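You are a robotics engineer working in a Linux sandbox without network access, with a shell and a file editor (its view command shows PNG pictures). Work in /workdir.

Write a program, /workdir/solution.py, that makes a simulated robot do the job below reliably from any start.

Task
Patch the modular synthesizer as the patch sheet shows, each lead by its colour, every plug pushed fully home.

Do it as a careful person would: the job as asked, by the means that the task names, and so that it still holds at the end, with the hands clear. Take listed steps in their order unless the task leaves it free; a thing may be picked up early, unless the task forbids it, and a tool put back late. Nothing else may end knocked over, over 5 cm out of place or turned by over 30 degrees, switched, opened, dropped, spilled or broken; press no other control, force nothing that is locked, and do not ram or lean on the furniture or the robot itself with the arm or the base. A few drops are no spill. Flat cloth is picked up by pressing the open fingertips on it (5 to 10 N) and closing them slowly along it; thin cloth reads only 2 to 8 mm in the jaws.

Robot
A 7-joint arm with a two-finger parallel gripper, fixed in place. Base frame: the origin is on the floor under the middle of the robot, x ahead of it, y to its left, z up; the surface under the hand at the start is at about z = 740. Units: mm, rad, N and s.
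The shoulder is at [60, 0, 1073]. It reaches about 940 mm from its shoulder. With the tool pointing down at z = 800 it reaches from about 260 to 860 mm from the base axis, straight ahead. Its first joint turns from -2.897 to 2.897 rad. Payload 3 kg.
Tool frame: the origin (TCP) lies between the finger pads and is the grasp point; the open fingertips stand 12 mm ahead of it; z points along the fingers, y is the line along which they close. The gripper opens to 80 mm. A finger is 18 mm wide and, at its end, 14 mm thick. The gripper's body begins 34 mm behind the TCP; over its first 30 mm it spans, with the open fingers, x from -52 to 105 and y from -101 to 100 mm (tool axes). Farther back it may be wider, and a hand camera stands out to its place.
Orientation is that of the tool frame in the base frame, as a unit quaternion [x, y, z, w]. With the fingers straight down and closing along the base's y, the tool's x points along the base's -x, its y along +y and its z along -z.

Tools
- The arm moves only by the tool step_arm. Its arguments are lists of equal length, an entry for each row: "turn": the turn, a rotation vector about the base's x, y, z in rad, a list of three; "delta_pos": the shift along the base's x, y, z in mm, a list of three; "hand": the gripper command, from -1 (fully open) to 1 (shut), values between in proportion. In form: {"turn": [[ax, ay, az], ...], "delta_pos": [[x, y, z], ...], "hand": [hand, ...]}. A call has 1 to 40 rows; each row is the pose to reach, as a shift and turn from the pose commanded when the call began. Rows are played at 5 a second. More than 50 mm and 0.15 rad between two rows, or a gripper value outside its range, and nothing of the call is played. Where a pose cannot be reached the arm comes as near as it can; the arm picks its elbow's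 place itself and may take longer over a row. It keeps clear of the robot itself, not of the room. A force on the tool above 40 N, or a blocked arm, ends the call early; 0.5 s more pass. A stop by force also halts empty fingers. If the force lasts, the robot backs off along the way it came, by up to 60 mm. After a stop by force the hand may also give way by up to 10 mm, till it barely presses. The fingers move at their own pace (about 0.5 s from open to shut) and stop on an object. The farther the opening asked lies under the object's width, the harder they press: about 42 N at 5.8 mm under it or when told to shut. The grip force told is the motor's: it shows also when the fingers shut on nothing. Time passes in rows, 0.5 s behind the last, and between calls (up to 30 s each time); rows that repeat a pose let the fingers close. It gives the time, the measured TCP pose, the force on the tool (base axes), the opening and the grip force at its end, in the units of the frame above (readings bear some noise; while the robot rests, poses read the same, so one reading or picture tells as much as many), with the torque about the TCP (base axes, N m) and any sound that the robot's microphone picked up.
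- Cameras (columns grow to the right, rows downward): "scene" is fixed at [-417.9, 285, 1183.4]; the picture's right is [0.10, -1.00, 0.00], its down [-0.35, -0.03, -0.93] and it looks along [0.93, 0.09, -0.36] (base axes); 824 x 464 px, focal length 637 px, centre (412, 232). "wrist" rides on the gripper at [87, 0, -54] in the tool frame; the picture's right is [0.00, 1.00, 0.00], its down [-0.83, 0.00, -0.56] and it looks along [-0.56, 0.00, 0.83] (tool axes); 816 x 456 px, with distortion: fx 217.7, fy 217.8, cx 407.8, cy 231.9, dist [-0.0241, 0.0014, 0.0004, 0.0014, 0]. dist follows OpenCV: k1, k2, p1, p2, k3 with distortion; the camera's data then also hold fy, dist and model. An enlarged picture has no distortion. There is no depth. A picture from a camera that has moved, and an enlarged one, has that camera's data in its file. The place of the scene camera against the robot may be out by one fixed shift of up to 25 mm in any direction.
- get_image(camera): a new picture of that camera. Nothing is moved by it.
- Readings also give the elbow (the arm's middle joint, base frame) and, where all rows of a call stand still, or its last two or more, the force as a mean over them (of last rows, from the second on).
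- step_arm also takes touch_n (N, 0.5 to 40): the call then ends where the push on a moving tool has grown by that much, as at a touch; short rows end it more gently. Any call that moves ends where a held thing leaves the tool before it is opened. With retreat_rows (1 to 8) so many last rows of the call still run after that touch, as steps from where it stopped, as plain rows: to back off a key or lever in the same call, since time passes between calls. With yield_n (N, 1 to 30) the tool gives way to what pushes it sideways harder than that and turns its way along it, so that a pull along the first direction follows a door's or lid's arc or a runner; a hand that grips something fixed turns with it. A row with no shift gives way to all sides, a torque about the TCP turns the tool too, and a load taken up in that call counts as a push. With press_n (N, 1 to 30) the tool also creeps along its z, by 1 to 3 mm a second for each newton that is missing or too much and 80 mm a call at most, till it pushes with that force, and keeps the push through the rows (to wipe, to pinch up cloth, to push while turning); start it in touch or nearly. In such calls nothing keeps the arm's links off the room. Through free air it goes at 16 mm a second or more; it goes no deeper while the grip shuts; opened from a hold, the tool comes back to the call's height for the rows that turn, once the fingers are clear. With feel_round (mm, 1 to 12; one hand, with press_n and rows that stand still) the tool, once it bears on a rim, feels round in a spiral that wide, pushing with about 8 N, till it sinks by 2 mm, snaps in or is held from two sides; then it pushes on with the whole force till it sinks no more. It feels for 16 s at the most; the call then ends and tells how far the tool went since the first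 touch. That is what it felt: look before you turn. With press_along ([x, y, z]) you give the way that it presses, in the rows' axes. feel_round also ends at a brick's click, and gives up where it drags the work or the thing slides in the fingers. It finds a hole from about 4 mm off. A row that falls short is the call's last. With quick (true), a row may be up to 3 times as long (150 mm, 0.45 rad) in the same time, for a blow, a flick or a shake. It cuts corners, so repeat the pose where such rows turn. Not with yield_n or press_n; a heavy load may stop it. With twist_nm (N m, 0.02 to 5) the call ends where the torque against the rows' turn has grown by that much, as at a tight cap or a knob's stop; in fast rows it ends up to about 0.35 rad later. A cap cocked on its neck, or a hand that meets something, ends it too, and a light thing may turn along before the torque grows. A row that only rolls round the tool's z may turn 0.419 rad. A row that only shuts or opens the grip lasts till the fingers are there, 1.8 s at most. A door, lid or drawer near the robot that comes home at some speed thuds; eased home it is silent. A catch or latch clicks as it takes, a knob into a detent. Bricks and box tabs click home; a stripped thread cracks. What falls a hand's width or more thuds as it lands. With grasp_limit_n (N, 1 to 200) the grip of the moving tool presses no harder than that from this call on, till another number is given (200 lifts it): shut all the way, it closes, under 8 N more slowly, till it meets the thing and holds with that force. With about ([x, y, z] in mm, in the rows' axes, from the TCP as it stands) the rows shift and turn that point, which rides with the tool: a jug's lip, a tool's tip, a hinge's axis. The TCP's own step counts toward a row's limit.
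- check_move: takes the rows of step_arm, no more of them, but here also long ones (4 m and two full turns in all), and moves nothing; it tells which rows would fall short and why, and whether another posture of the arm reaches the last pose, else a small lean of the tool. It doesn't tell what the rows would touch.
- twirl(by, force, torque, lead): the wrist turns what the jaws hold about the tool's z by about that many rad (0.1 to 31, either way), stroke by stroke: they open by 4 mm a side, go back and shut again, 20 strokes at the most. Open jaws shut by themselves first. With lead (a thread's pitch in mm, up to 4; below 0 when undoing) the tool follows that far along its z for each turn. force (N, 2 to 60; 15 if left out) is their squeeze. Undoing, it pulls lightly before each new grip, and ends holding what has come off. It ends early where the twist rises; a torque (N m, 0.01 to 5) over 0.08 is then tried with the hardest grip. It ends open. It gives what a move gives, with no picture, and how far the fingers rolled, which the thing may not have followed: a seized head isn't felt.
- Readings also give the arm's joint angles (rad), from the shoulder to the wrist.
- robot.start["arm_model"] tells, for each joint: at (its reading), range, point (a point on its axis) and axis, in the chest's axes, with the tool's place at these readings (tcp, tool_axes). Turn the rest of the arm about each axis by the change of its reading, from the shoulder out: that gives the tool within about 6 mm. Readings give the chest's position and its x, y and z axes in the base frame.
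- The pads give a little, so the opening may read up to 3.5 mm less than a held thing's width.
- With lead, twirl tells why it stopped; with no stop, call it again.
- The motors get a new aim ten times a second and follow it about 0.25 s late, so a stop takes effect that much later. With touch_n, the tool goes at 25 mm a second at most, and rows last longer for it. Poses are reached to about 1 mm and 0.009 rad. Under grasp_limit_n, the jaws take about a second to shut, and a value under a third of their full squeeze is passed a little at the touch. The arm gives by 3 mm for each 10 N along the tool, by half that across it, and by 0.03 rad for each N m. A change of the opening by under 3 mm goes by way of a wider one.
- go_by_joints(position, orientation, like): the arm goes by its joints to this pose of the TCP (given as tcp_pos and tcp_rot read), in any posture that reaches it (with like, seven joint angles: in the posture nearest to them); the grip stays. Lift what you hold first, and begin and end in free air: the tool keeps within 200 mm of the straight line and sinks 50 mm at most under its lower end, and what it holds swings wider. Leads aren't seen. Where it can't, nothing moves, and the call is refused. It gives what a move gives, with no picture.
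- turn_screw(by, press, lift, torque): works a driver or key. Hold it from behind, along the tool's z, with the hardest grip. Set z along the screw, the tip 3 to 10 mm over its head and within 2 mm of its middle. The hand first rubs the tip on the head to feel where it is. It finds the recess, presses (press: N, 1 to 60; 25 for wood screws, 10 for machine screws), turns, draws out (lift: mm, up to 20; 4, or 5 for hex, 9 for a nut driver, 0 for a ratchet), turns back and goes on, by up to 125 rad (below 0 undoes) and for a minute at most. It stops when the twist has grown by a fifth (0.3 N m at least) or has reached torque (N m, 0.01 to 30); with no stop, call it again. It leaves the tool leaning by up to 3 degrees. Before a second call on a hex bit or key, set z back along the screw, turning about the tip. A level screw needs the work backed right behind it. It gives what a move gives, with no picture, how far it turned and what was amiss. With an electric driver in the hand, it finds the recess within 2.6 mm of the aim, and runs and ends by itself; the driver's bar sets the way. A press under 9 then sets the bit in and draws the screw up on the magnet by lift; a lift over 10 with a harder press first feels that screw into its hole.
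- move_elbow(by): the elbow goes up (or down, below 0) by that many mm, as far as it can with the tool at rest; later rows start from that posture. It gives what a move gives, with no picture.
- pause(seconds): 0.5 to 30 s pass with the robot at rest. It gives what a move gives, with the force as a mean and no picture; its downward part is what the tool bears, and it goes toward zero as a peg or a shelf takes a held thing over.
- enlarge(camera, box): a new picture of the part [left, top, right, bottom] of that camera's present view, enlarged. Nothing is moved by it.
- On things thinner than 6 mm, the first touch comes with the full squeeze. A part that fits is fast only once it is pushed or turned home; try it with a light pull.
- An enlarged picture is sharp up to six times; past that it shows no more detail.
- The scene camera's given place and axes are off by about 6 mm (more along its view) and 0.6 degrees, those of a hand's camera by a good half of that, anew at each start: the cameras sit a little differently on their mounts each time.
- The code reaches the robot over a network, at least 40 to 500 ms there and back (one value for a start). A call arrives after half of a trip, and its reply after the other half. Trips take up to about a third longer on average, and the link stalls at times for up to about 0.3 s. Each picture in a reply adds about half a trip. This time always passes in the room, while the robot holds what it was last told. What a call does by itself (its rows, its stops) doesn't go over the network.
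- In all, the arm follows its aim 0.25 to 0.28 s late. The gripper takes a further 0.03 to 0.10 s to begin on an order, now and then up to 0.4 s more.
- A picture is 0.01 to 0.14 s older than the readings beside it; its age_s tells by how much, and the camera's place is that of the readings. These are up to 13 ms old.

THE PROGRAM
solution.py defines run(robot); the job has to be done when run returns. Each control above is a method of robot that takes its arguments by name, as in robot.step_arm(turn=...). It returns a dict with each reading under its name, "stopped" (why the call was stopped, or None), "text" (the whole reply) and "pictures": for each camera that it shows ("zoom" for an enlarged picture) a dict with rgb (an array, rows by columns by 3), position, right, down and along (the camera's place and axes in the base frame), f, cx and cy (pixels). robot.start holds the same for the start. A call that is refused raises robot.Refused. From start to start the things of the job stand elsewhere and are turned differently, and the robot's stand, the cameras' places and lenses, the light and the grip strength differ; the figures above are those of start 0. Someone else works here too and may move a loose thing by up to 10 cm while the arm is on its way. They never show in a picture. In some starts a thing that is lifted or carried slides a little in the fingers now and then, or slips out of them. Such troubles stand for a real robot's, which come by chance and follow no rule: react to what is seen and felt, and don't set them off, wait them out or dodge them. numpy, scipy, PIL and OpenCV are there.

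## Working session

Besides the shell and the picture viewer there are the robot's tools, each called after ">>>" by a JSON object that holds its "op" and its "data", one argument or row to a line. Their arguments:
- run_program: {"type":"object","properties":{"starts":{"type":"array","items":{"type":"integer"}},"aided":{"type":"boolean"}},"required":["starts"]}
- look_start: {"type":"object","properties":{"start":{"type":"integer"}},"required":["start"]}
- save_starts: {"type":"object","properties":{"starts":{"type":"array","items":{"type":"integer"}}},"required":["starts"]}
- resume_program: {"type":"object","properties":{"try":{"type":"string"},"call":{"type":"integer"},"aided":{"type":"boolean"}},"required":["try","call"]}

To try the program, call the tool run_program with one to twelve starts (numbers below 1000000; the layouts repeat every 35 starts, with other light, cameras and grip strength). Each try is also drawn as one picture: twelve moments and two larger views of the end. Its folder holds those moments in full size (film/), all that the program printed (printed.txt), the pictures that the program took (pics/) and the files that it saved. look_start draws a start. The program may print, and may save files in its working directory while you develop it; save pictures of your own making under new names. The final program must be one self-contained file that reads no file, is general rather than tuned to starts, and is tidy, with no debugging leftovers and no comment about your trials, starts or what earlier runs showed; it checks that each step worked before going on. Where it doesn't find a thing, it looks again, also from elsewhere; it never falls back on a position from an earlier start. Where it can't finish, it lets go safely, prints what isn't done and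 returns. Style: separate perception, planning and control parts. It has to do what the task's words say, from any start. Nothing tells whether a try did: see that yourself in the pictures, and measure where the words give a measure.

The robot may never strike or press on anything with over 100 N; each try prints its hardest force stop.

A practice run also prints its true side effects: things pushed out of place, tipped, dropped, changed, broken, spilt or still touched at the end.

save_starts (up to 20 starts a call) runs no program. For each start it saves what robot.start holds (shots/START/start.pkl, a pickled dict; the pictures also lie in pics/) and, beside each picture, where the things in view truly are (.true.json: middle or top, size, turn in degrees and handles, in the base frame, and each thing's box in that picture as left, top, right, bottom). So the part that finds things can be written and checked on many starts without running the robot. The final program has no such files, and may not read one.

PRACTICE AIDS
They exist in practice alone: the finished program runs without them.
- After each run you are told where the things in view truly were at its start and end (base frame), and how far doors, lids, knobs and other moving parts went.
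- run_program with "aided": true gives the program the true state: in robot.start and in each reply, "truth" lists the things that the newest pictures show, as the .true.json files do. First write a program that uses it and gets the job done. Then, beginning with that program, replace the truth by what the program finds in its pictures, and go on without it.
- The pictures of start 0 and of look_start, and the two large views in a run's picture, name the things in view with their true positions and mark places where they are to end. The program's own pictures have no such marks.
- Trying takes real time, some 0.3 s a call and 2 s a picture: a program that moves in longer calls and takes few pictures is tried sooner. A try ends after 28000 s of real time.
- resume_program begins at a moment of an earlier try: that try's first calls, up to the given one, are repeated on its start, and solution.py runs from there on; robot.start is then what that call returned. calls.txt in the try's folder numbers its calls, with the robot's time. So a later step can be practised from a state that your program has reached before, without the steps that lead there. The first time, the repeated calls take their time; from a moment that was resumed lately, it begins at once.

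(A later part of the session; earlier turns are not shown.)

```bash
cd /workdir && cat dev/build.sh && wc -l src/*.py && ls runs | tail -20
```

```text
#!/bin/bash
# usage: build.sh [extra files...]
cd /workdir
python3 - <<'P'
import glob,re
parts=[open(f).read().strip('\n') for f in sorted(glob.glob('src/*.py'))]
text='\n\n\n'.join(parts)+'\n'
text=re.sub(r'\n{4,}','\n\n\n',text)
open('lib.py','w').write(text)
P
cat lib.py "$@" > solution.py
   169 src/a_geom.py
    92 src/b_view.py
   141 src/c_panel.py
    47 src/c_sheet.py
   297 src/d_plug.py
    80 src/e_room.py
   155 src/k_room.py
   232 src/l_grasp.py
   121 src/p_arm.py
    28 src/p_eye.py
   229 src/q_scout.py
   475 src/r_job.py
  2066 total
043_start1011
043_start228
044_start236
045_start298
045_start299
045_start300
045_start301
045_start302
045_start303
045_start304
045_start305
045_start306
045_start307
045_start308
045_start309
046_start307
047_start307
048_start307
049_start307
050_start307
```

View /workdir/v/x.png

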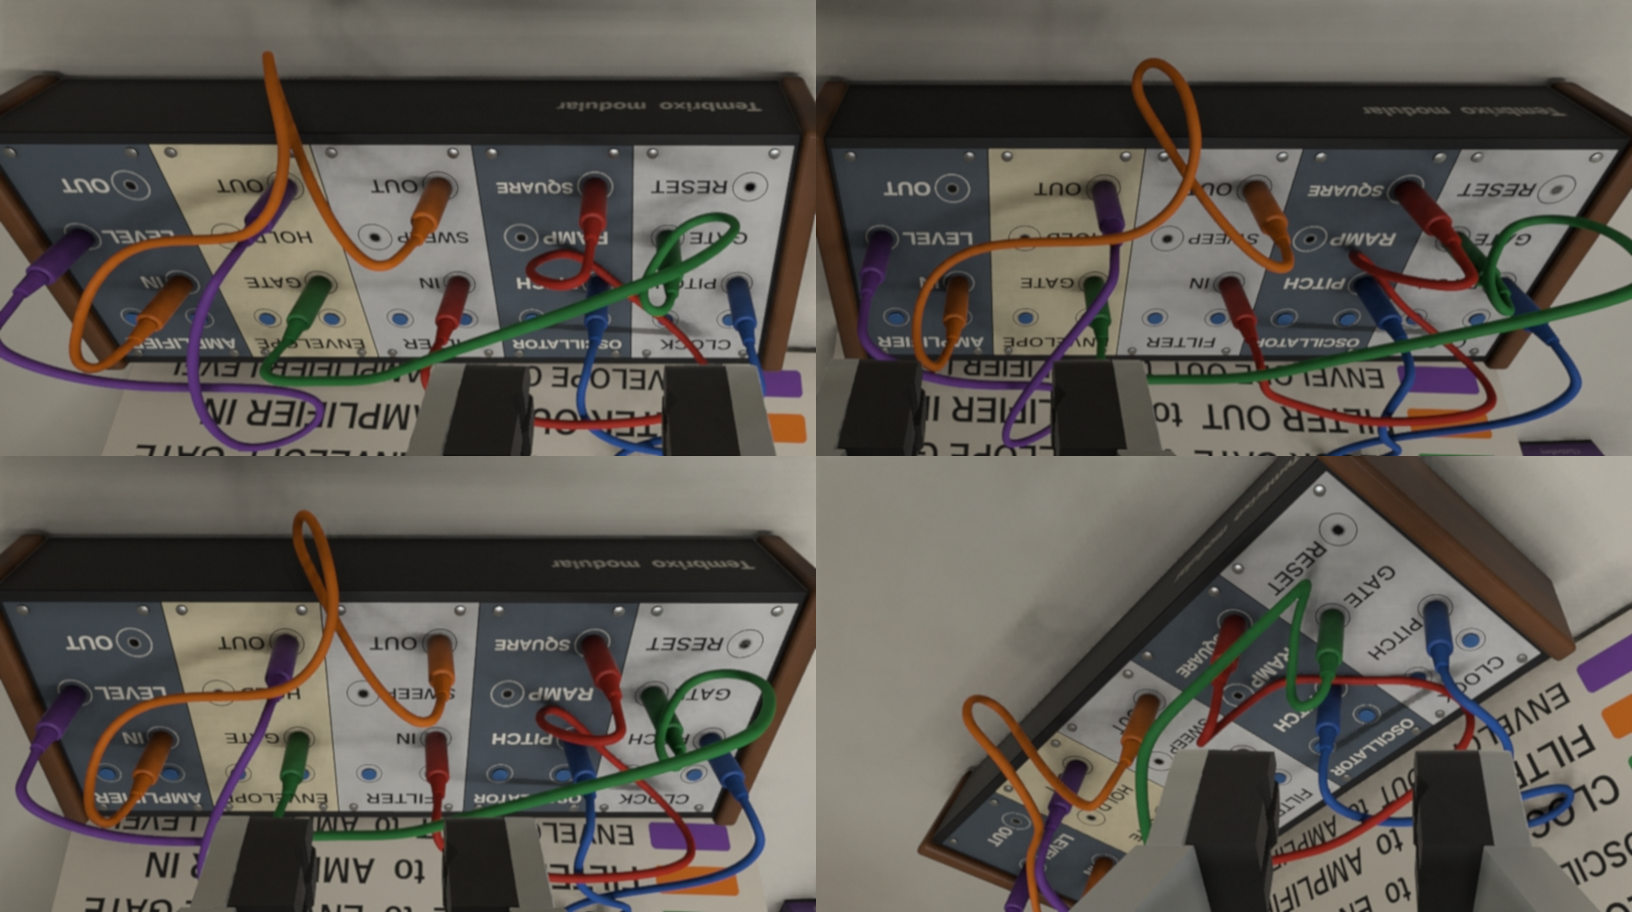

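```bash
cd /workdir && cat src/r_job.py
```

```text
# ======================================================================================
# Control: the job
# ======================================================================================


class Patcher(Scout):
    """Handles the leads."""

    def __init__(self, robot):
        super().__init__(robot)
        self.lead = None                    # the colour of the lead at hand
        self.held = None                    # the plug between the jaws, in the tool frame
        self.unrolled = None                # how it lies there if its roll against the case has missed
        self.failed = []                    # poses of grasps that did not work
        self.caught = np.full(3, np.inf)    # where a plug lies by which its lead could not be pulled free
        self.laid_out = Counter()           # colour: how often that lead was laid out afresh

    # ---- carrying --------------------------------------------------------------------

    def travel(self, target, opening=None):
        """Goes to a pose. Where the lead of a held plug holds it back, it goes higher, and then draws the lead clear."""
        def snag_on_way(lowest):
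            return self.carry(*route(self.room, self.arm.aim, target, hand_points(12.0), self.anchor(self.lead), lowest))

        if self.held is None:
            super().travel(target, opening)
            return
        self.arm.raise_elbow()
        snag = snag_on_way(CRUISE) and snag_on_way(CRUISE + 70)
        for swing in PULL_SWINGS:
            if snag and self.pull_clear(snag, swing):
                snag = snag_on_way(CRUISE)
        if snag:
            raise Caught("it is caught under the case")

    def carry(self, *targets, pull=TAUT):
        """Takes the held plug through these poses.

        If its lead holds it back, it goes back a little, and gives where that was and how the lead tugged there.
        """
        arm = self.arm
        stopped = arm.move(*targets, step=35.0, settle=1, touch_n=pull)
        if arm.gap < 2.0:
            raise Setback("the plug has slipped from the jaws")
        if not stopped:
            return None
        if not arm.reading["stopped"]:
            raise Setback(stopped)
        tug = self.feel_tug()
        taut = arm.pose.p
        arm.retrace(2)
        return taut, tug

    def feel_tug(self):
        """Raises the hand till the lead pulls clearly on it, and gives that force."""
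        for _ in range(4):
            self.arm.shift(UP * 6, settle=4)
            tug = np.array(self.arm.reading.get("mean force", self.arm.force))
            if np.linalg.norm(tug) > 0.8 * TAUT:
                break
        return tug

    def pull_clear(self, snag, swing):
        """Draws the held lead away from that end of the case where it is caught; tells whether there was room to try."""
        poses = plan_pull(self.room, self.arm.aim, *snag, swing, self.anchor(self.lead))
        if poses and self.arm.move(*poses, step=35.0, settle=1, touch_n=HARD_PULL):
            self.arm.retrace(2)
        return bool(poses)

    # ---- picking up ------------------------------------------------------------------

    def find_grasp(self, jack, thorough):
        """The best grasp of a loose plug of the lead, that plug and its pictures; None if there is none."""
        loose, seen, options = 2 - len(self.jacks_done(self.lead)), [], []

        def known(point, within):
            return any(np.linalg.norm(plug.middle - point) < within for plug in seen)

        for target, axis in self.places_to_look(self.lead, jack, thorough):
            if known(target, 50.0):
                continue
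            plugs, views = self.look_for_plugs(self.lead, target, axis)
            for plug in [plug for plug in plugs if not known(plug.middle, 8.0)][:loose]:
                seen.append(plug)
                grasp = plan_grasp(self.room, plug, self.clutter(plug, views), self.failed)
                if grasp:
                    grasp.cost += 5.0 * (np.linalg.norm(plug.middle - self.caught) < 40)
                    options.append((grasp, plug, views))
            if len(seen) >= loose or any(grasp.cost < EASY_GRASP for grasp, _, _ in options):
                break
        self.sightings[self.lead] = [(plug.middle, plug.axis) for plug in seen]
        return min(options, key=lambda option: option[0].cost + end_cost(self.room, option[1]), default=None)

    def pick_up(self, grasp, plug, views):
        """Checks a loose plug once more from just above it, and picks it up."""
        clutter, failed = self.clutter(plug, views), list(self.failed)
        for _ in range(2):
            self.failed = failed + [grasp.pose]
            self.travel(grasp.pose.shifted(UP * 30), grasp.opening)
            view = self.camera.close_up(plug.at(np.array([-10.0, 60.0])), 25)
            shades = [self.shade(each, self.lead) for each in views + [view]]
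            plug = measure_loose(views + [view], shades, plug, self.room.floor(plug.middle))
            if plug_likeness(view, shades[-1], plug.middle[None], plug.axis[None])[0] < 0.4:
                raise Setback("the plug is not as it was seen")
            grasp = plan_grasp(self.room, plug, clutter, failed) or grasp
            if turning(self.arm.aim, grasp.pose) < 0.2:
                break
        self.failed = failed + [grasp.pose]
        self.close_on(self.lower_round(grasp))
        self.failed, self.sightings[self.lead] = failed, []

    def lower_round(self, grasp):
        """Lowers the open fingers round a plug, pressing down any cable that arches there. Gives the plug in the tool frame."""
        arm = self.arm
        near, lowest = grasp.pose.shifted(UP * 6), grasp.pose.shifted(-UP * 3 * grasp.grounded)
        spare = max(HEIGHT_DOUBT, DEEPEST_PINCH + 1.0 - depth_of(grasp.held))
        arm.go(grasp.pose.shifted(UP * 30), step=15.0, opening=grasp.opening)
        for _ in range(3):
            rows = interpolate([arm.aim, near.at_height(min(near.p[2], arm.aim.p[2]))], 3.0, 0.1)
            touched = arm.play(rows + interpolate([rows[-1], lowest, lowest], 1.0, 0.1), touch_n=2.5)
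            short = arm.pose.p[2] - grasp.pose.p[2]
            if not touched or short <= spare:
                return Plug(grasp.held.tip - short * grasp.pose.R[2], grasp.held.axis)
        arm.shift(UP * 30, step=15.0)
        raise Setback("something is under the hand")

    def close_on(self, held):
        """Shuts the fingers on a plug, lightly at first, and lifts it off the table."""
        arm = self.arm
        if arm.force[2] > 5.0:
            arm.shift(UP * 1.5)
        arm.set_grip(0.0, grasp_limit_n=LIGHT_GRIP)
        self.held = held
        if 8.0 < arm.gap < 18.0:
            arm.shift(UP * 12, step=4.0, grasp_limit_n=HARD_GRIP)
        if not self.holds_plug_alone():
            self.let_go()
            raise Setback("the jaws did not get hold of the plug")

    def holds_plug(self):
        return self.held is not None and 8.0 < self.arm.gap < 12.0

    def holds_plug_alone(self):
        """Whether the hard grip has the plug, and no cable pinched beside it."""
        return self.holds_plug() and self.arm.gap < 11.1

    def look_at_held(self):
        """Measures the plug between the jaws. Where its pose is known, a picture that shows it poorly is passed over."""
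        if not self.holds_plug():
            raise Setback("the plug has slipped from the jaws")
        around = self.held.at(np.array([-6.0, 58.0]))[:, None] + lattice((-9, 9), (-12, 12), (0,))
        view = self.camera.close_up(self.arm.pose.out(around))
        guesses = [self.held, self.unrolled] if self.unrolled and self.upright() else [self.held]
        held = measure_held(view, colour_map(view.rgb, self.gains, self.lead), self.camera.tool_of(view), guesses)
        if held:
            change = angle_between(held.axis, self.held.axis)
            if held.support > self.held.support * np.interp(change, (0.0, 0.17), (0.8, 0.92)):
                self.held = held
        if not self.held.support:
            raise Setback("no plug of this lead shows between the jaws")

    # ---- standing a plug upright -----------------------------------------------------

    def upright(self):
        return -0.3 < dip_of(self.held) - np.pi / 2 < 0.38

    def stand_upright(self, jack, tried):
        """Rolls the held plug about its tip against the case till it points along the fingers."""
        arm, room, facing = self.arm, self.room, facing_of(self.held)
        contact, inward = plan_roll(room, self.held, arm.aim, jack, self.anchor(self.lead), tried)
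        tried.append(contact)

        def above():
            return Pose(room.panel.out(contact - 35 * inward + UP * 120), axes(-UP, facing * room.panel.R @ inward))

        self.travel(above())
        if not self.follow_panel(self.look_at_jacks(contact, 4)):
            self.overlook()
            self.travel(above())
        self.look_at_held()
        if self.upright() or facing_of(self.held) != facing:
            return
        way = room.panel.R @ inward
        path = roll_path(self.held, room.panel.out(contact), way)
        arm.go(path[0].shifted(UP * 40 - 10 * way), step=25.0)
        arm.set_grip(0.0, grasp_limit_n=LIGHT_GRIP)
        lead_in = interpolate([arm.aim, path[0].shifted(UP * 5 - 8 * way), path[0]], 5.0, 0.1)
        stopped = arm.play(lead_in + path[1:] + path[-1:], touch_n=12.0)
        if stopped:
            arm.shift(UP * 25 - 10 * way, grasp_limit_n=HARD_GRIP)
            raise Setback("the plug did not roll")
        self.unrolled = Plug(self.held.at(3.0), self.held.axis)
        rolled = Plug(room.panel.out(contact - 1.5 * inward - 2 * UP), way * np.cos(ROLL_END) - UP * np.sin(ROLL_END))
        self.held = rolled.within(path[-1])
        arm.shift(-8 * way, grasp_limit_n=HARD_GRIP, settle=1)

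    # ---- plugging in -----------------------------------------------------------------

    def depth_in(self):
        """How far the held plug's tip is under the panel's face."""
        return self.room.panel.p[2] - self.arm.pose.out(self.held.tip)[2]

    def line_up(self, jack):
        """Looks at the held plug and its jack, and gives the pose that has the tip at the jack's mouth."""
        view = self.look_at_jacks(JACKS[jack], 4)
        if not self.follow_panel(view):
            was = self.room.panel.into(self.arm.aim.p), self.room.panel.R.T @ self.arm.aim.R
            self.overlook()
            self.travel(Pose(self.room.panel.out(was[0]), self.room.panel.R @ was[1]))
            view = self.look_at_jacks(JACKS[jack], 4)
            self.follow_panel(view)
        self.look_at_held()
        if not self.upright():
            raise Setback("the plug is not upright in the jaws")
        tool = self.camera.tool_of(view)
        mouth = self.room.panel.out(JACKS[jack]) + self.arm.pose.p - tool.p
        return Pose.placing(self.held.tip, mouth, plumb(self.held, level(tool.R[:, 0])))

    def plug_in(self, jack, tried):
        """Brings the upright plug over its jack, finds the hole, pushes the plug home and lets go."""
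        arm = self.arm
        home = plan_insertion(self.room, self.held, jack, arm.aim, tried)
        tried.append(home)
        self.travel(home.at_height(self.room.panel.p[2] + CRUISE))
        self.look_at_held()
        if not self.upright():
            raise Setback("the plug is not upright in the jaws")
        above = self.room.panel.out(JACKS[jack] + UP * 14)
        arm.go(Pose.placing(self.held.tip, above, plumb(self.held, level(home.R[:, 0]))), step=25.0, settle=1)
        for attempt in range(3):
            mouth = self.line_up(jack)
            if attempt:
                self.sweep_round(mouth, 7.0 + 4 * attempt)
            if self.find_hole(mouth) and self.press_home():
                self.room.plugged[jack] = self.lead
                self.leave_plug()
                return
            arm.shift(UP * (self.depth_in() + 14), step=5.0, settle=1)
        raise Setback("the plug does not go into its jack")

    def sweep_round(self, mouth, radius):
        """Leads the held plug's tip round a jack, just over the panel, to push off any cable that lies across it."""
        arm = self.arm
        ring = [radius * heading(angle) for angle in yaw_of(mouth) + np.linspace(0, 2.5 * np.pi, 16)]
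        arm.go(mouth.shifted(ring[0] + UP * 6), step=10.0)
        arm.move(mouth.shifted(ring[0] - UP * 3), step=1.5, touch_n=2.5)
        low = UP * (arm.pose.p[2] + 1.5 - mouth.p[2])
        arm.move(*(mouth.shifted(offset + low) for offset in ring[:1] + ring), step=10.0, touch_n=6.0)

    def find_hole(self, mouth):
        """Tries the held plug at and about a jack's supposed mouth; tells whether its pin went in."""
        arm, misses = self.arm, []
        frame = Pose(mouth.out(self.held.tip), axes(UP, mouth.R[:, 0]))
        arm.heard.discard("snap")
        for _ in range(5):
            aim = mouth.shifted(frame.R @ plan_peck(misses))
            arm.go(arm.aim.at_height(max(arm.aim.p[2], aim.p[2] + 4)), aim.shifted(UP * 4), step=10.0, settle=2)
            drift = (arm.pose.out(self.held.tip) - aim.out(self.held.tip)) * [1, 1, 0]
            aim = aim.shifted(-0.6 * drift * (1.0 < np.linalg.norm(drift) < 4.0))
            arm.move(aim.shifted(UP * 2), aim.shifted(-UP * 13), step=3.0, touch_n=12.0)
            if self.depth_in() > 4.5:
                return True
            misses.append(frame.into(arm.pose.out(self.held.tip)))
        return False

    def press_home(self):
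        """Pushes the held plug on and tells whether it snapped home. Where it sticks, a lighter grip lets it straighten."""
        arm = self.arm
        for force in (20.0, 28.0):
            lowest = arm.aim.shifted(-UP * (PIN_LENGTH + 13 - self.depth_in()))
            resisted = arm.move(lowest, step=2.0, touch_n=force - np.clip(arm.force[2], 0, 10))
            if "snap" in arm.heard:
                self.bottom_out()
                return True
            if not resisted:
                raise Setback("the plug gave way in the jaws")
            if force == 20.0:
                arm.set_grip(0.0, grasp_limit_n=LIGHT_GRIP)
                arm.set_grip(0.0, grasp_limit_n=HARD_GRIP)
        return False

    def bottom_out(self):
        """Presses the held plug down, harder each time, till it sinks no more, and eases off."""
        arm, over = self.arm, Pose(self.arm.pose.p, self.arm.aim.R)
        for push in SEATING_PUSHES:
            height = arm.pose.p[2]
            arm.go(over.at_height(height - push), step=2.0, settle=1)
            if arm.pose.p[2] > height - 0.35:
                break
        arm.go(over.at_height(arm.pose.p[2] - 1.0))

    def release(self):
        self.arm.set_grip(RELEASE_OPENING)
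        self.held = self.unrolled = None

    def let_go(self):
        self.release()
        self.arm.shift(UP * 60, step=15.0)

    def leave_plug(self):
        """Opens the fingers round a standing plug and takes them off it sideways, so that its cable does not catch on them."""
        arm, here = self.arm, self.arm.aim
        self.release()
        for aside in np.outer((1, -1), level(here.R[:, 0])):
            if not arm.move(here.shifted(aside * RUN_UP + UP * 10), here.shifted(aside * 35 + UP * 100), step=15.0, touch_n=5.0):
                return
            arm.retrace()
        arm.shift(UP * 100, step=15.0)

    def unplug(self, jack, gap=0.0):
        """Takes hold of the plug that stands in a jack, its barrel so far off the panel, and pulls it out."""
        arm, room, held = self.arm, self.room, Plug(UP * UPRIGHT_TIP, UP, support=0.8)
        for _ in range(3):
            planned = plan_insertion(room, held, jack, arm.aim, self.failed)
            self.failed.append(planned)
            run_up = planned.R[:, 0] * RUN_UP
            self.travel(planned.shifted(UP * (gap + 55) + run_up), RELEASE_OPENING)
            view = self.look_at_jacks(JACKS[jack], 4)
            self.follow_panel(view)
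            place = room.panel.out(JACKS[jack] + UP * (gap + UPRIGHT_TIP - PIN_LENGTH)) + arm.pose.p - self.camera.tool_of(view).p
            pose = Pose(place, planned.R)
            if arm.move(pose.shifted(UP * 4 + run_up), pose, step=5.0, touch_n=6.0, settle=1):
                arm.retrace()
                continue
            arm.set_grip(0.0, grasp_limit_n=HARD_GRIP)
            if arm.gap < 6.0:
                del room.plugged[jack]
                self.leave_plug()
                raise Setback("its plug has come out of the jack")
            self.held = held
            if self.holds_plug_alone() and not arm.move(pose.shifted(UP * 25), step=4.0, touch_n=25.0) and self.holds_plug():
                del room.plugged[jack], self.failed[-1]
                arm.heard.discard("pop")
                return
            self.leave_plug()
        raise Setback("its plug cannot be pulled from the jack")

    # ---- laying a lead out afresh ----------------------------------------------------

    def free_place(self, jack):
        """A place for a plug of the lead within its reach of a jack, clear of the other leads."""
        shades = [self.shade(view, *(COLOURS.keys() - {self.lead})) for view in self.overview]
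        clutter = lead_points(self.overview, shades, self.room.table, self.room.panel.p, 380.0, (3.0,), 3.0)
        return plan_laying(self.room, jack, clutter, self.failed)

    def lay_out(self, jack):
        """Pulls the lead's plug out of a jack, lifts the whole lead and lays its other plug where it is easy to get at."""
        self.laid_out[self.lead] += 1
        self.take_overview()
        place = self.free_place(jack)
        self.unplug(jack)
        rising, sinking = laying_path(self.room.panel.out(JACKS[jack]), place)
        for swing in PULL_SWINGS:
            snag = self.carry(self.arm.aim.at_height(max(self.arm.aim.p[2], rising[0].p[2])), *rising, pull=FIRM_PULL)
            if snag is None:
                self.arm.shift(np.zeros(3), settle=4)
                self.arm.go(*sinking, step=12.0)
                self.sightings[self.lead] = [(place.middle, place.axis)]
                return
            if not self.pull_clear(snag, swing):
                return

    def put_down(self):
        """Lays the held plug on a free part of the table."""
        arm, room = self.arm, self.room
        nearest = np.argmin(np.linalg.norm(room.panel.out(JACKS) - arm.aim.p, axis=1))
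        place = self.free_place((self.jacks_done(self.lead) or [nearest])[0])
        pose = Pose.placing(self.held.middle, place.middle, axes(-UP, place.axis) @ turn([0, 0.6 * self.upright(), 0]))
        with contextlib.suppress(Setback):
            self.travel(pose.shifted(UP * 50))
        arm.move(arm.aim.at_height(pose.p[2]), step=5.0, touch_n=3.0)
        self.sightings[self.lead] = [(arm.aim.out(self.held.middle), place.axis)]
        self.let_go()

    # ---- the whole job ---------------------------------------------------------------

    def connect(self):
        """Puts a plug of the lead into its jack, the jack nearer to an end of the case first."""
        done = self.jacks_done(self.lead)
        jack = max((jack for jack in self.patch[self.lead] if jack not in done), key=lambda jack: abs(JACKS[jack, 0]))
        found = self.find_grasp(jack, thorough=not done)
        if done and (found is None or found[0].cost > HARD_GRASP + 2 * self.laid_out[self.lead]):
            jack = done[0]
            self.lay_out(jack)
        elif found:
            self.pick_up(*found)
        else:
            raise Lost("no plug is to be got at")
        self.install(jack)

    def install(self, jack):
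        """Gets the held plug into a jack."""
        rolls, insertions = [], []
        for last in (False, False, False, True):
            try:
                if not self.upright():
                    self.stand_upright(jack, rolls)
                self.plug_in(jack, insertions)
                return
            except Setback as setback:
                if last or isinstance(setback, Caught) or not self.holds_plug():
                    raise
                self.held = Plug(self.held.tip, self.held.axis)

    def recover(self, setback):
        """Reports a setback, empties the hand and looks for the synthesizer again."""
        print(f"The {self.lead} lead: {setback}.")
        if self.held and self.arm.gap > 2.0:
            with contextlib.suppress(Setback):
                self.put_down()
                if isinstance(setback, Caught):
                    self.caught = self.sightings[self.lead][0][0]
        with contextlib.suppress(Setback):
            self.release()
            self.overlook()

    def patch_lead(self, colour):
        """Works at a lead till both its plugs are in. If a plug is heard to come out, it sees to that first."""
        for _ in range(8):
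            try:
                if "pop" in self.arm.heard:
                    self.mend(self.inspect())
                if len(self.jacks_done(colour)) == 2:
                    return
                self.lead = colour
                self.connect()
            except Setback as setback:
                self.recover(setback)
                if isinstance(setback, Lost):
                    return

    def mend(self, faults):
        """Strikes off the plugs that have come out, and sets anew those that stand proud."""
        for jack in [jack for jack, gap in faults.items() if gap is None]:
            del self.room.plugged[jack]
        for jack in faults.keys() & self.room.plugged.keys():
            self.lead = self.room.plugged[jack]
            self.unplug(jack, faults[jack])
            self.install(jack)

    def work(self):
        """Does the job, and gives the colours of the leads that are not known to be in order."""
        self.survey()
        undone = list(self.patch)
        for last in (False, False, False, True):
            for colour in self.patch:
                self.patch_lead(colour)
            try:
                faults = self.inspect()
                undone = [colour for colour, jacks in self.patch.items()
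                          if len(self.jacks_done(colour)) < 2 or faults.keys() & jacks]
                if last or not undone:
                    break
                self.mend(faults)
            except Setback as setback:
                self.recover(setback)
        return undone

    def withdraw(self):
        """Takes the open hand up and clear of the work."""
        with contextlib.suppress(Setback):
            if self.room:
                self.travel(self.in_front(0.0, -110.0, 270.0), RELEASE_OPENING)


def run(robot):
    patcher = Patcher(robot)
    try:
        undone = patcher.work()
        print(f"Not done: these leads are not fully plugged in: {', '.join(undone)}." if undone else "The patch is done.")
    except Setback as setback:
        print(f"Not done: {setback}.")
    patcher.withdraw()
```

```bash
cd /workdir && cat src/a_geom.py src/p_arm.py src/p_eye.py
```

```text
"""Patches a modular synthesizer as its patch sheet shows.

Each plug is picked up from above, stood upright in a light grip by rolling its tip against the
synthesizer's case, and pushed into its jack under the eye of the hand camera.
Lengths are in mm, angles in rad and forces in N; places are in the robot's base frame.
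"""
import contextlib
import itertools
from collections import Counter
from dataclasses import dataclass

import cv2
import numpy as np
from scipy import ndimage
from scipy.optimize import least_squares, minimize
from scipy.spatial import cKDTree
from scipy.spatial.transform import Rotation

# ======================================================================================
# The things and the hand
# ======================================================================================

UP = np.array([0.0, 0.0, 1.0])
TABLE_GUESS = 740.0
SHOULDER = np.array([60.0, 0.0, 1073.0])
ROLL_RANGE = (-2.0, 3.57)
FINGER_END = 12.0
CAMERA_PLACE, WRIST_PLACE = np.array([87.0, 0.0, -54.0]), np.array([0.0, 0.0, -207.0])

# Lead colours: hue and its half range in degrees, and the least saturation.
COLOURS = {"blue": (221.0, 22.0, 0.38), "red": (2.0, 11.0, 0.42), "green": (128.0, 35.0, 0.27),
           "orange": (25.0, 11.0, 0.55), "purple": (276.0, 26.0, 0.26)}

# Plug: distances from its tip, and radii.
PIN_LENGTH, PLUG_MIDDLE, BARREL_END, PLUG_LENGTH = 14.0, 27.0, 40.0, 50.0
PIN_RADIUS, BARREL_RADIUS, TAIL_RADII, CABLE_RADIUS = 1.75, 5.45, (3.8, 2.6), 2.1
SEEN_FOOT, SEEN_SHOULDER = 1.0, 24.5        # where a standing barrel's colour begins and ends, from its lower face
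CREASES = ((BARREL_END, 3.8, 0.9), (PLUG_LENGTH, 2.0, 0.5))     # the dark joints at both ends of the tail: place, radius, width

# Synthesizer, in its own frame: x along the modules, y to the back, z up from the panel.
MODULES, ROWS = 5, 3
MODULE_PITCH = 66.04
MODULE_SHADES = (0.75, 0.3, 0.72, 0.66, 0.3)
PANEL_HALF_DEPTH = 64.25
ROW_PLACES = ((-17.0, 12.0), (17.0, -16.0), (-17.0, -44.0))
JACKS = np.array([[(m - 2) * MODULE_PITCH + x, y, 0.0] for m in range(MODULES) for x, y in ROW_PLACES])
CASE_HALF = np.array([179.0, 73.0])
CASE_FRONT, PANEL_HEIGHT, CASE_HEIGHT = 69.0, 52.0, 56.0
KNOB_STRIP = ([-160.0, 27.0, 0.0], [160.0, 43.0, 5.0])

# Patch sheet, in its own frame: x along its foot, y up its slope. Its diagram is the panel, enlarged.
SHEET_SIZE, SHEET_SLOPE, SHEET_STAND = (420.0, 306.0), np.radians(60.0), 200.0
SHEET_JACKS = 1.18 * JACKS + [0.0, 218.4, 0.0]
SHEET_BARS = np.array([[-170.0, 127.0 - 25.55 * line, 0.0] for line in range(5)])

# Handling.
CRUISE = 150.0                              # the tool's height over the panel between places
LOOKING_OPENING, RELEASE_OPENING = 22.0, 20.0
GRIP_PLACES = (34.5, 28.0, 22.0)            # where the pads may pinch a plug, from its tip; the best first
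GRIP_WIDTHS = (22.0, 18.0)                  # how far the jaws may be open as they come down round it
DEEPEST_PINCH = 11.2                        # how near the fingers' end its axis may lie, as the tool's z
HEIGHT_DOUBT = 2.5                          # how far the camera may be out about the table's height
UPRIGHT_TIP = 41.0                          # how far the tip of a plug taken upright is ahead of the tool
RUN_UP = 22.0                               # how far the open fingers go sideways to come onto or off a standing plug
SEATING_PUSHES = (7.0, 9.0, 11.0)           # how far the arm is aimed past a plug's seat; it gives by that at about 15 to 25 N
HOME_GAP = 1.3                              # how far a barrel that is home may seem to stand off the panel
LIGHT_GRIP, HARD_GRIP = 6.0, 200.0
TAUT = 3.5                                  # the pull at which a lead counts as held back
FIRM_PULL, HARD_PULL = 7.0, 11.0            # the most that leaves the case at rest: upwards, and along its length
PULL_SWINGS = np.radians([0, 0, 10, 25, 40])    # how far round the case's corner a caught lead is pulled, try by try
ROLL_START, ROLL_END = np.radians([12.0, 85.0])
SLACK_REACH = 270.0                         # how far apart a lead's ends can be without pulling
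LEAD_LENGTH = 450.0                         # from tip to tip
HANGING_LENGTH = 350.0                      # from the hand that holds one plug upright down to the other's tip
EASY_GRASP = 1.5                            # the cost up to which a grasp is taken without looking for another
HARD_GRASP = 3.0                            # the cost above which a lead is laid out afresh instead

# ======================================================================================
# Geometry
# ======================================================================================


def unit(v):
    v = np.asarray(v, float)
    return v / max(np.linalg.norm(v), 1e-9)


def level(v):
    """The horizontal direction of v."""
    return unit([v[0], v[1], 0.0])


def heading(angle):
    return np.array([np.cos(angle), np.sin(angle), 0.0])


def turn(vector):
    return Rotation.from_rotvec(vector).as_matrix()


def turn_between(start, end):
    return Rotation.from_matrix(end @ start.T).as_rotvec()


def angle_between(a, b):
    return float(np.arccos(np.clip(unit(a) @ unit(b), -1.0, 1.0)))


def axes(z, x):
    """The rotation whose z axis is z and whose x axis is as near to x as can be."""
    z = unit(z)
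    x = unit(x - z * (x @ z))
    return np.column_stack([x, np.cross(z, x), z])


@dataclass
class Pose:
    p: np.ndarray
    R: np.ndarray

    def out(self, local):
        """Base coordinates of points given in this frame."""
        return np.asarray(local, float) @ self.R.T + self.p

    def into(self, points):
        """This frame's coordinates of points given in the base frame."""
        return (np.asarray(points, float) - self.p) @ self.R

    def shifted(self, by):
        return Pose(self.p + by, self.R)

    def at_height(self, z):
        return Pose(np.r_[self.p[:2], z], self.R)

    @staticmethod
    def placing(local, at, R):
        """The pose with axes R that puts its point `local` at `at`."""
        return Pose(at - R @ np.asarray(local, float), R)


def wrist_roll(pose):
    """How far the tool is turned from having its camera towards the shoulder, within the wrist's range."""
    return lean_and_yaw(pose)[2] - np.pi - bearing(pose.p)


def bearing(point):
    return float(np.arctan2(point[1] - SHOULDER[1], point[0] - SHOULDER[0]))


def lean_and_yaw(pose):
    """A tool pose's lean from straight down (a level rotation vector) and its unwound yaw."""
    normal = np.cross(-UP, pose.R[:, 2])
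    lean = unit(normal) * angle_between(-UP, pose.R[:, 2])
    x = turn(-lean) @ pose.R[:, 0]
    cut = bearing(pose.p) + sum(ROLL_RANGE) / 2
    return np.array([lean[0], lean[1], cut + (np.arctan2(x[1], x[0]) - cut) % (2 * np.pi)])


def interpolate(poses, step, spin):
    """Rows along straight lines through the poses, turning the way that the wrist allows."""
    rows = []
    for start, end in zip(poses, poses[1:]):
        first, last = lean_and_yaw(start), lean_and_yaw(end)
        shift, change = end.p - start.p, last - first
        count = int(max(1, np.ceil(np.linalg.norm(shift) / step), np.ceil(np.linalg.norm(change) / spin)))
        for k in range(1, count + 1):
            *lean, yaw = first + change * k / count
            rows.append(Pose(start.p + shift * k / count, turn([*lean, 0.0]) @ axes(-UP, heading(yaw))))
    return rows

# ======================================================================================
# Control: the arm and its cameras
# ======================================================================================


class Setback(Exception):
    """A step did not work; the job goes on from a fresh look."""


class Lost(Setback):
    """A lead is nowhere to be got at."""


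class Caught(Setback):
    """The lead of the held plug does not come free."""


class Arm:
    """Moves the tool to poses of the base frame and keeps the newest readings."""

    def __init__(self, robot):
        self.robot = robot
        self.heard = set()                  # "snap": a plug went home; "pop": one came out
        self.note(robot.start)
        self.aim = self.pose
        self.trail = [self.aim]             # the rows that the last stopped call had played
        self.fell_short = False             # whether a pose has been out of reach in the present posture
        self.opening = 0.0 if self.reading["finger_force"] > 3 else self.gap

    def note(self, reading):
        self.reading = reading
        self.pose = Pose(np.array(reading["tcp_pos"], float), Rotation.from_quat(reading["tcp_rot"]).as_matrix())
        self.gap = reading["finger_gap"]
        self.force = np.array(reading["contact_force"], float)
        self.heard.update(sound for sound in ("snap", "pop") if sound in str(reading.get("heard")))

    def rows(self, poses):
        return dict(turn=[turn_between(self.aim.R, pose.R).tolist() for pose in poses],
                    delta_pos=[(pose.p - self.aim.p).tolist() for pose in poses],
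                    hand=[float(np.clip(1 - self.opening / 40, -1, 1))] * len(poses))

    def call(self, control, **arguments):
        try:
            self.note(control(**arguments))
        except self.robot.Refused as refusal:
            raise Setback(f"a move was refused: {refusal}") from None

    def play(self, poses, **options):
        """Plays poses as rows. Gives None if all were played, else why the robot stopped."""
        trail = [self.aim]
        for first in range(0, len(poses), 40):
            part = poses[first:first + 40]
            self.call(self.robot.step_arm, **self.rows(part), **options)
            if self.reading["stopped"] or "out of reach" in self.reading["text"]:
                self.trail = trail + played_part([self.aim] + part, self.pose)
                if self.reading["stopped"]:
                    self.aim = self.trail[-1]
                    return self.reading["stopped"]
                self.aim, self.fell_short = self.pose, True
                return "a pose is out of reach"
            trail, self.aim = trail + part, part[-1]
        return None

    def move(self, *targets, step=45.0, spin=0.14, settle=0, opening=None, **options):
        """Goes through the targets along straight lines, in rows of at most `step` and `spin`."""
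        if opening is not None:
            self.opening = opening
        poses = interpolate([self.aim, *targets], step, spin)
        return self.play(poses + poses[-1:] * settle, **options)

    def go(self, *targets, **options):
        """A move that has to be played to its end."""
        stopped = self.move(*targets, **options)
        if stopped:
            raise Setback(f"the arm was stopped: {stopped}")

    def shift(self, by, **options):
        self.go(self.aim.shifted(by), **options)

    def retrace(self, rows=None):
        """Goes back along the way of the last stopped call, by so many rows or all of them."""
        self.go(*self.trail[-2::-1][:rows])

    def set_grip(self, opening, **options):
        self.opening = opening
        self.play([self.aim], **options)

    def elbow_aside(self):
        """How far the elbow has swung out of the upright plane through the shoulder and the wrist."""
        normal = unit(np.cross(UP, self.pose.out(WRIST_PLACE) - SHOULDER))
        return abs((self.reading["elbow"] - SHOULDER) @ normal)

    def raise_elbow(self):
        """Keeps the elbow from drifting to one side, where the arm would run into its joints' limits."""
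        if self.elbow_aside() > 90.0:
            self.call(self.robot.move_elbow, by=150.0)

    def contorted(self):
        """Whether the arm has got stuck, or is twisted or has its elbow swung out so far that it may."""
        upper_arm, forearm = np.abs(self.reading["joint angles"])[[2, 4]]
        return self.fell_short or upper_arm > 1.3 or forearm > 2.3 or self.elbow_aside() > 140.0

    def go_home(self):
        """Goes up, and by the joints back to the posture of the start if there is a way."""
        start = self.robot.start
        home = start["tcp_pos"] + UP * 60
        self.move(self.aim.shifted(UP * max(0.0, home[2] - self.aim.p[2])))
        with contextlib.suppress(Setback):
            self.call(self.robot.go_by_joints, position=home.tolist(), orientation=list(start["tcp_rot"]),
                      like=list(start["joint angles"]))
            self.aim, self.fell_short = self.pose, False


def played_part(path, pose):
    """The rows of a path that a call has played before it stopped at `pose`, and where it left the commanded pose."""
    fine = [(row, each) for row in range(1, len(path))
            for each in (path[row - 1], *interpolate(path[row - 1:row + 1], 0.5, 0.004))]
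    misses = [np.linalg.norm(each.p - pose.p) + 100 * np.linalg.norm(each.R - pose.R) for _, each in fine]
    row, nearest = fine[int(np.argmin(misses))]
    return path[1:row] + [nearest if min(misses) < 4 else pose]


class Camera:
    """The hand camera."""

    def __init__(self, arm):
        self.arm = arm
        self.mount = np.zeros(6)
        self.lens = View(arm.robot.start["pictures"]["wrist"])
        self.in_tool = Pose(arm.pose.into(self.lens.stated.p), arm.pose.R.T @ self.lens.stated.R)

    def picture(self):
        return View(self.arm.robot.get_image(camera="wrist")["pictures"]["wrist"], self.mount)

    def close_up(self, points, margin=8):
        """An enlarged picture that holds these points."""
        self.lens.stated = Pose(self.arm.pose.out(self.in_tool.p), self.arm.pose.R @ self.in_tool.R)
        self.lens.set_mount(self.mount)
        pixels = np.clip(self.lens.project(np.reshape(points, (-1, 3))), 0, self.lens.size)
        low, high = pixels.min(0) - margin, pixels.max(0) + margin
        size = self.lens.size * np.clip(np.max((high - low) / self.lens.size), 1 / 6, 1.0)
        corner = np.clip((low + high - size) / 2, 0, self.lens.size - size)
        box = [int(edge) for edge in (*corner, *(corner + size))]
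        return View(self.arm.robot.enlarge(camera="wrist", box=box)["pictures"]["zoom"], self.mount)

    def tool_of(self, view):
        """The tool's pose when a picture was taken, as the camera's own place gives it."""
        return Pose.placing(self.in_tool.p, view.stated.p, view.stated.R @ self.in_tool.R.T)
```

```bash
cd /workdir && cat src/q_scout.py; cat dev/x_peek.py; tail -12 runs/045_start306/calls.txt; cat runs/045_start306/printed.txt | tail -30; ls runs/045_start306
```

```text
# ======================================================================================
# Control: looking around
# ======================================================================================


class Scout:
    """Takes the hand about the table, and keeps what its camera has found there."""

    def __init__(self, robot):
        self.arm = Arm(robot)
        self.camera = Camera(self.arm)
        self.room = self.gains = None
        self.patch = {}                     # colour: its two jacks
        self.sightings = {}                 # colour: where its loose plugs were last seen, and their axes
        self.overview = []                  # the newest wide pictures of the table

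    def travel(self, target, opening=None):
        """Goes to a pose by way of free air."""
        self.arm.raise_elbow()
        if self.arm.contorted():
            self.arm.go_home()
        points = hand_points(max(self.arm.gap, opening or 0.0))
        self.arm.go(*route(self.room, self.arm.aim, target, points), step=35.0, settle=1, opening=opening)

    def in_front(self, x, y=-70.0, z=200.0):
        """The pose at this place of the panel's frame from which the camera looks towards the back."""
        return Pose(self.room.panel.out([x, y, z]), axes(-UP, -self.room.panel.R[:, 1]))

    # ---- the survey ------------------------------------------------------------------

    def survey(self):
        """Finds the synthesizer, calibrates the hand camera on it, reads the sheet and maps the obstacles."""
        start = self.arm.aim
        for height in (0.0, 35.0, 70.0):
            panel = self.seek_panel(start)
            top, sides, close_ups = self.look_around(panel, height)
            panel, mount, miss = calibrate(close_ups, panel)
            if miss < 0.2:
                break
        else:
            raise Setback("the synthesizer's jacks cannot be made out")
        self.camera.mount = mount
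        for view in [top, *close_ups, *itertools.chain(*sides)]:
            view.set_mount(mount)
        self.gains = white_gains(close_ups[0], panel)
        self.overview = [top] + [views[0] for views in sides]
        self.room = Room(panel, self.study_sheet(panel), find_brink(self.overview, panel))
        self.room.add_surfaces(np.vstack([surface_points(first, others) for first, *others in sides]))
        for colour in self.patch:
            self.note_sightings(colour)

    def seek_panel(self, start):
        """The panel's rough pose, from the first pictures or, failing that, from further ones about the pose `start`."""
        around = np.r_[start.p[:2], TABLE_GUESS + PANEL_HEIGHT]
        pictures = self.arm.robot.start["pictures"]
        views = itertools.chain((View(pictures[name]) for name in ("wrist", "scene")), self.sweep(start))
        for view in views:
            score, panel = find_panel(view, around, 600.0)
            if score > 0.7:
                self.arm.go(Pose(panel.out([0, -70, 210]), axes(-UP, -panel.R[:, 1])), settle=1, opening=80.0)
                score, panel = find_panel(self.camera.picture(), np.r_[panel.p[:2], around[2]], 150.0)
                if score > 0.7:
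                    return flat_pose(*panel.p[:2], around[2], yaw_of(panel))
        raise Setback("no synthesizer is to be seen")

    def sweep(self, start):
        for swing in (0.0, 0.6, -0.6):
            R = turn(UP * swing)
            self.arm.go(Pose(R @ start.p + UP * 80, R @ start.R), settle=1)
            yield self.camera.picture()

    def look_around(self, panel, height):
        """Pictures of the panel and of the table to both its sides: (from the top, sides, close-ups)."""
        across, back = panel.R[:, 0], panel.R[:, 1]
        self.arm.go(Pose(panel.out([0, -70, 180 + height]), axes(-UP, -back)), settle=1)
        top, sides, close_ups = self.camera.picture(), [], [self.camera.close_up(panel.out(JACKS), 20)]
        for side in (1, -1):
            R = axes(-UP + 0.22 * side * across, -side * across)
            sides.append([])
            for y, z in ((-10, 170), (-55, 170), (-10, 215)):
                self.arm.go(Pose(panel.out([side * (120 - height / 2), y, z + height]), R), settle=1)
                if not sides[-1]:
                    close_ups.append(self.camera.close_up(panel.out(JACKS[side * JACKS[:, 0] > 40]), 30))
                sides[-1].append(self.camera.picture())
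        return top, sides, close_ups

    def study_sheet(self, panel):
        """Reads the patch, from as many places as it takes, and gives the sheet's pose."""
        back = panel.R[:, 1]
        corners = panel.out([[x, y, z] for x in (-270, 270) for y, z in ((110, -PANEL_HEIGHT), (280, 190))])
        for x, y, z in ((0, -70, 270), (-70, -90, 300), (70, -90, 300), (0, -130, 330)):
            self.arm.move(Pose(panel.out([x, y, z]), axes(-UP + 0.65 * back, -back)), settle=1)
            view = self.camera.close_up(corners)
            foot = find_sheet(view, self.gains, panel)
            self.patch = read_sheet(view, self.gains, foot) or {}
            if self.patch:
                return foot
        raise Setback("the patch sheet cannot be read")

    # ---- keeping track of the synthesizer --------------------------------------------

    def follow_panel(self, view, reach=5.0):
        """Brings the panel's pose up to date from a picture; tells whether that showed it where it was."""
        panel = track_panel(view, self.room.panel, reach)
        self.room.panel = panel or self.room.panel
        return panel is not None

    def look_at_jacks(self, place, count):
        """A close picture of the jacks nearest to a place of the panel's frame."""
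        near = JACKS[np.argsort(np.linalg.norm(JACKS - place, axis=1))[:count]]
        return self.camera.close_up(self.room.panel.out(near[:, None] + lattice((-14, 14), (-14, 14), (0,))))

    def overlook(self):
        """Goes up over the synthesizer, and finds it anew unless most of its free jacks show where they were."""
        room = self.room
        self.travel(self.in_front(np.clip(room.panel.into(self.arm.aim.p)[0], -90, 90)))
        view = self.look_at_jacks(np.zeros(3), len(JACKS))
        if len(jack_pixels(view, room.panel, 3.0)[0]) < 0.7 * (len(JACKS) - len(room.plugged)):
            score, rough = find_panel(self.camera.picture(), room.panel.p, 160.0)
            if score > 0.45:
                room.panel = flat_pose(*rough.p[:2], room.panel.p[2], yaw_of(rough))
            view = self.look_at_jacks(np.zeros(3), len(JACKS))
            self.follow_panel(view, 12.0)
        if not self.follow_panel(view):
            raise Setback("the synthesizer is not where it was")

    # ---- finding leads ---------------------------------------------------------------

    def shade(self, view, *colours):
        """A view's map of these leads' colours, without the marks on the sheet."""
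        shade = np.max([colour_map(view.rgb, self.gains, colour) for colour in colours], axis=0)
        for low, high in (((-200, 10), (-140, 140)), ((-195, 150), (195, 260))):
            points = sheet_face(self.room.sheet).out(lattice(*np.linspace(low, high, 6).T, (0,)))
            pixels = view.project(points)[view.pose.into(points)[:, 2] > 30]
            if len(pixels) > 2:
                cv2.fillConvexPoly(shade, cv2.convexHull(pixels.astype(np.int32)), 0.0)
        return shade

    def jacks_done(self, colour):
        return [jack for jack in self.patch[colour] if jack in self.room.plugged]

    def anchor(self, colour):
        """Where a lead's cable leaves the plug that is in already, or None."""
        done = self.jacks_done(colour)
        return self.room.panel.out(JACKS[done[0]] + UP * (PLUG_LENGTH - PIN_LENGTH)) if done else None

    def loose_seeds(self, colour, views, shades, around, reach, heights):
        """Points where a loose plug of this lead may have its middle."""
        seeds, anchor = colour_seeds(views, shades, self.room.table, around, reach, heights), self.anchor(colour)
        if anchor is not None:
            seeds = seeds[np.linalg.norm(seeds - anchor, axis=1) < LEAD_LENGTH - PLUG_LENGTH]
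        return seeds[self.room.distance(seeds) > 0] if len(seeds) else seeds

    def note_sightings(self, colour):
        """Keeps the places where the wide pictures hint at loose plugs of a colour."""
        shades = [self.shade(view, colour) for view in self.overview]
        seeds = self.loose_seeds(colour, self.overview, shades, self.room.panel.p, 540.0, (5.5, 20.0, 57.5))
        self.sightings[colour] = []
        while len(seeds) and len(self.sightings[colour]) < 3:
            near = np.linalg.norm(seeds - seeds[0], axis=1) < 75
            self.sightings[colour].append((seeds[near].mean(0), None))
            seeds = seeds[~near]

    def take_overview(self):
        places = sorted((-150, 0, 150), key=lambda x: x * np.sign(-self.room.panel.into(self.arm.aim.p)[0] or 1))
        self.overview = []
        for x in places:
            self.travel(self.in_front(x), LOOKING_OPENING)
            self.overview.append(self.camera.picture())

    def places_to_look(self, colour, jack, thorough):
        """Where a lead's loose plugs were seen, then where fresh pictures hint at them, then all round the case."""
        mouth = self.room.panel.out(JACKS[jack])
        yield from sorted(self.sightings[colour][:2], key=lambda place: np.linalg.norm(place[0] - mouth))
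        self.take_overview()
        self.note_sightings(colour)
        yield from list(self.sightings[colour])
        if thorough:
            ring = np.array([[-240, 100], [-240, -60], [-90, -120], [90, -120], [240, -60], [240, 100], [-90, 70], [90, 70]])
            for x, y in sorted(ring, key=lambda place: np.linalg.norm(place - JACKS[jack, :2])):
                yield self.room.panel.out([x, y, BARREL_RADIUS - PANEL_HEIGHT]), None

    def look_for_plugs(self, colour, target, axis):
        """The loose plugs of a lead near a place, measured in two close pictures, and those pictures."""
        room, views = self.room, []
        for pose in viewpoints(room, target, self.arm.aim, room.outward(target) if axis is None else axis):
            self.travel(pose, LOOKING_OPENING)
            views.append(self.camera.close_up(target + lattice((-105, 105), (-105, 105), (0,)) @ pose.R.T))
        if not views:
            return [], views
        shades = [self.shade(view, colour) for view in views]
        heights = (5.5, 10.0, 15.0, 21.0, 28.0, 35.0, 43.0, 50.0, 57.5, 64.0)
        seeds = self.loose_seeds(colour, views, shades, target, 190.0, heights)[:1200]
        spotted = spot_plugs(views, shades, seeds, room.floor)
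        plugs = [measure_loose(views, shades, plug, room.floor(plug.middle)) for plug in spotted]
        plugs = [plug for plug in plugs if plug.support > 0.45 and room.distance(plug.at(np.linspace(16, 40, 7))).min() > 0]
        return sorted(plugs, key=lambda plug: -plug.support), views

    def clutter(self, plug, views):
        """What lies about a loose plug in its pictures."""
        shades, floor = [without(view, self.shade(view, *COLOURS), plug) for view in views], self.room.floor(plug.middle)
        seeds = colour_seeds(views, shades, floor, plug.middle, 65.0, (5.5, 10.0))[:400]
        others = [measure_loose(views, shades, other, floor) for other in spot_plugs(views, shades, seeds, self.room.floor)]
        return Clutter(lead_points(views, shades, floor, plug.middle, 55.0, (2.0, 6.0, 11.0, 17.0), 1.5),
                       [other for other in others if other.support > 0.3])

    # ---- checking the patch ----------------------------------------------------------

    def inspect(self):
        """The plugged jacks that are not in order, with how far the barrel stands off the panel; None where the jack is empty."""
        room, gaps, empty = self.room, {jack: [] for jack in self.room.plugged}, set()
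        self.arm.heard.discard("pop")
        places = ((-90, -110, 0.0), (90, -110, 0.0), (0, -110, 0.0),
                  (-190, -70, -0.8), (190, -70, 0.8), (-90, -40, -1.3), (90, -40, 1.3))
        for x, y, swing in places:
            if all(seen and min(seen) <= HOME_GAP for seen in gaps.values()):
                break
            pose = self.in_front(x, y, 165.0)
            self.travel(Pose(pose.p, turn(UP * swing) @ pose.R), LOOKING_OPENING)
            view = self.look_at_jacks(np.array([x, 0.0, 0.0]), len(JACKS))
            self.follow_panel(view)
            empty.update(jack_pixels(view, room.panel, 2.0)[0].tolist())
            shades = {colour: colour_map(view.rgb, self.gains, colour) for colour in self.patch}
            for jack, seen in gaps.items():
                gap = seated_gap(view, shades[room.plugged[jack]], room.panel.out(JACKS[jack]))
                seen.extend([] if gap is None else [gap])
        return {jack: min(seen, default=None) for jack, seen in gaps.items() if (min(seen) > HOME_GAP if seen else jack in empty)}


def run(robot):
    print(robot.start["text"])
    arm = Arm(robot)
    print("aside", arm.elbow_aside(), "roll", wrist_roll(arm.pose), "strain", strain(arm.pose), lean_and_yaw(arm.pose))
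    if "arm_model" in robot.start: print([j["range"] for j in robot.start["arm_model"]["joints"]] if "joints" in robot.start["arm_model"] else robot.start["arm_model"])
452 1141.5 s step_arm
453 1142.7 s step_arm
454 1148.0 s step_arm
455 1151.8 s step_arm
456 1152.0 s enlarge
457 1154.8 s step_arm
458 1155.1 s enlarge
459 1157.3 s step_arm
460 1157.5 s enlarge
461 1160.3 s step_arm
462 1160.6 s enlarge
463 1163.6 s step_arm
The patch is done.
calls.txt
film
film.png
pics
printed.txt
solution.py
```

```bash
cd /workdir && cat > dev/x_truth.py <<'E'


def run(robot):
    r = robot.get_image(camera="wrist")
    for t in r.get("truth", []):
        print(t)
    r = robot.get_image(camera="scene")
    for t in r.get("truth", []):
        print(t)
E
dev/build.sh dev/x_truth.py
```

```text
(no output)
```

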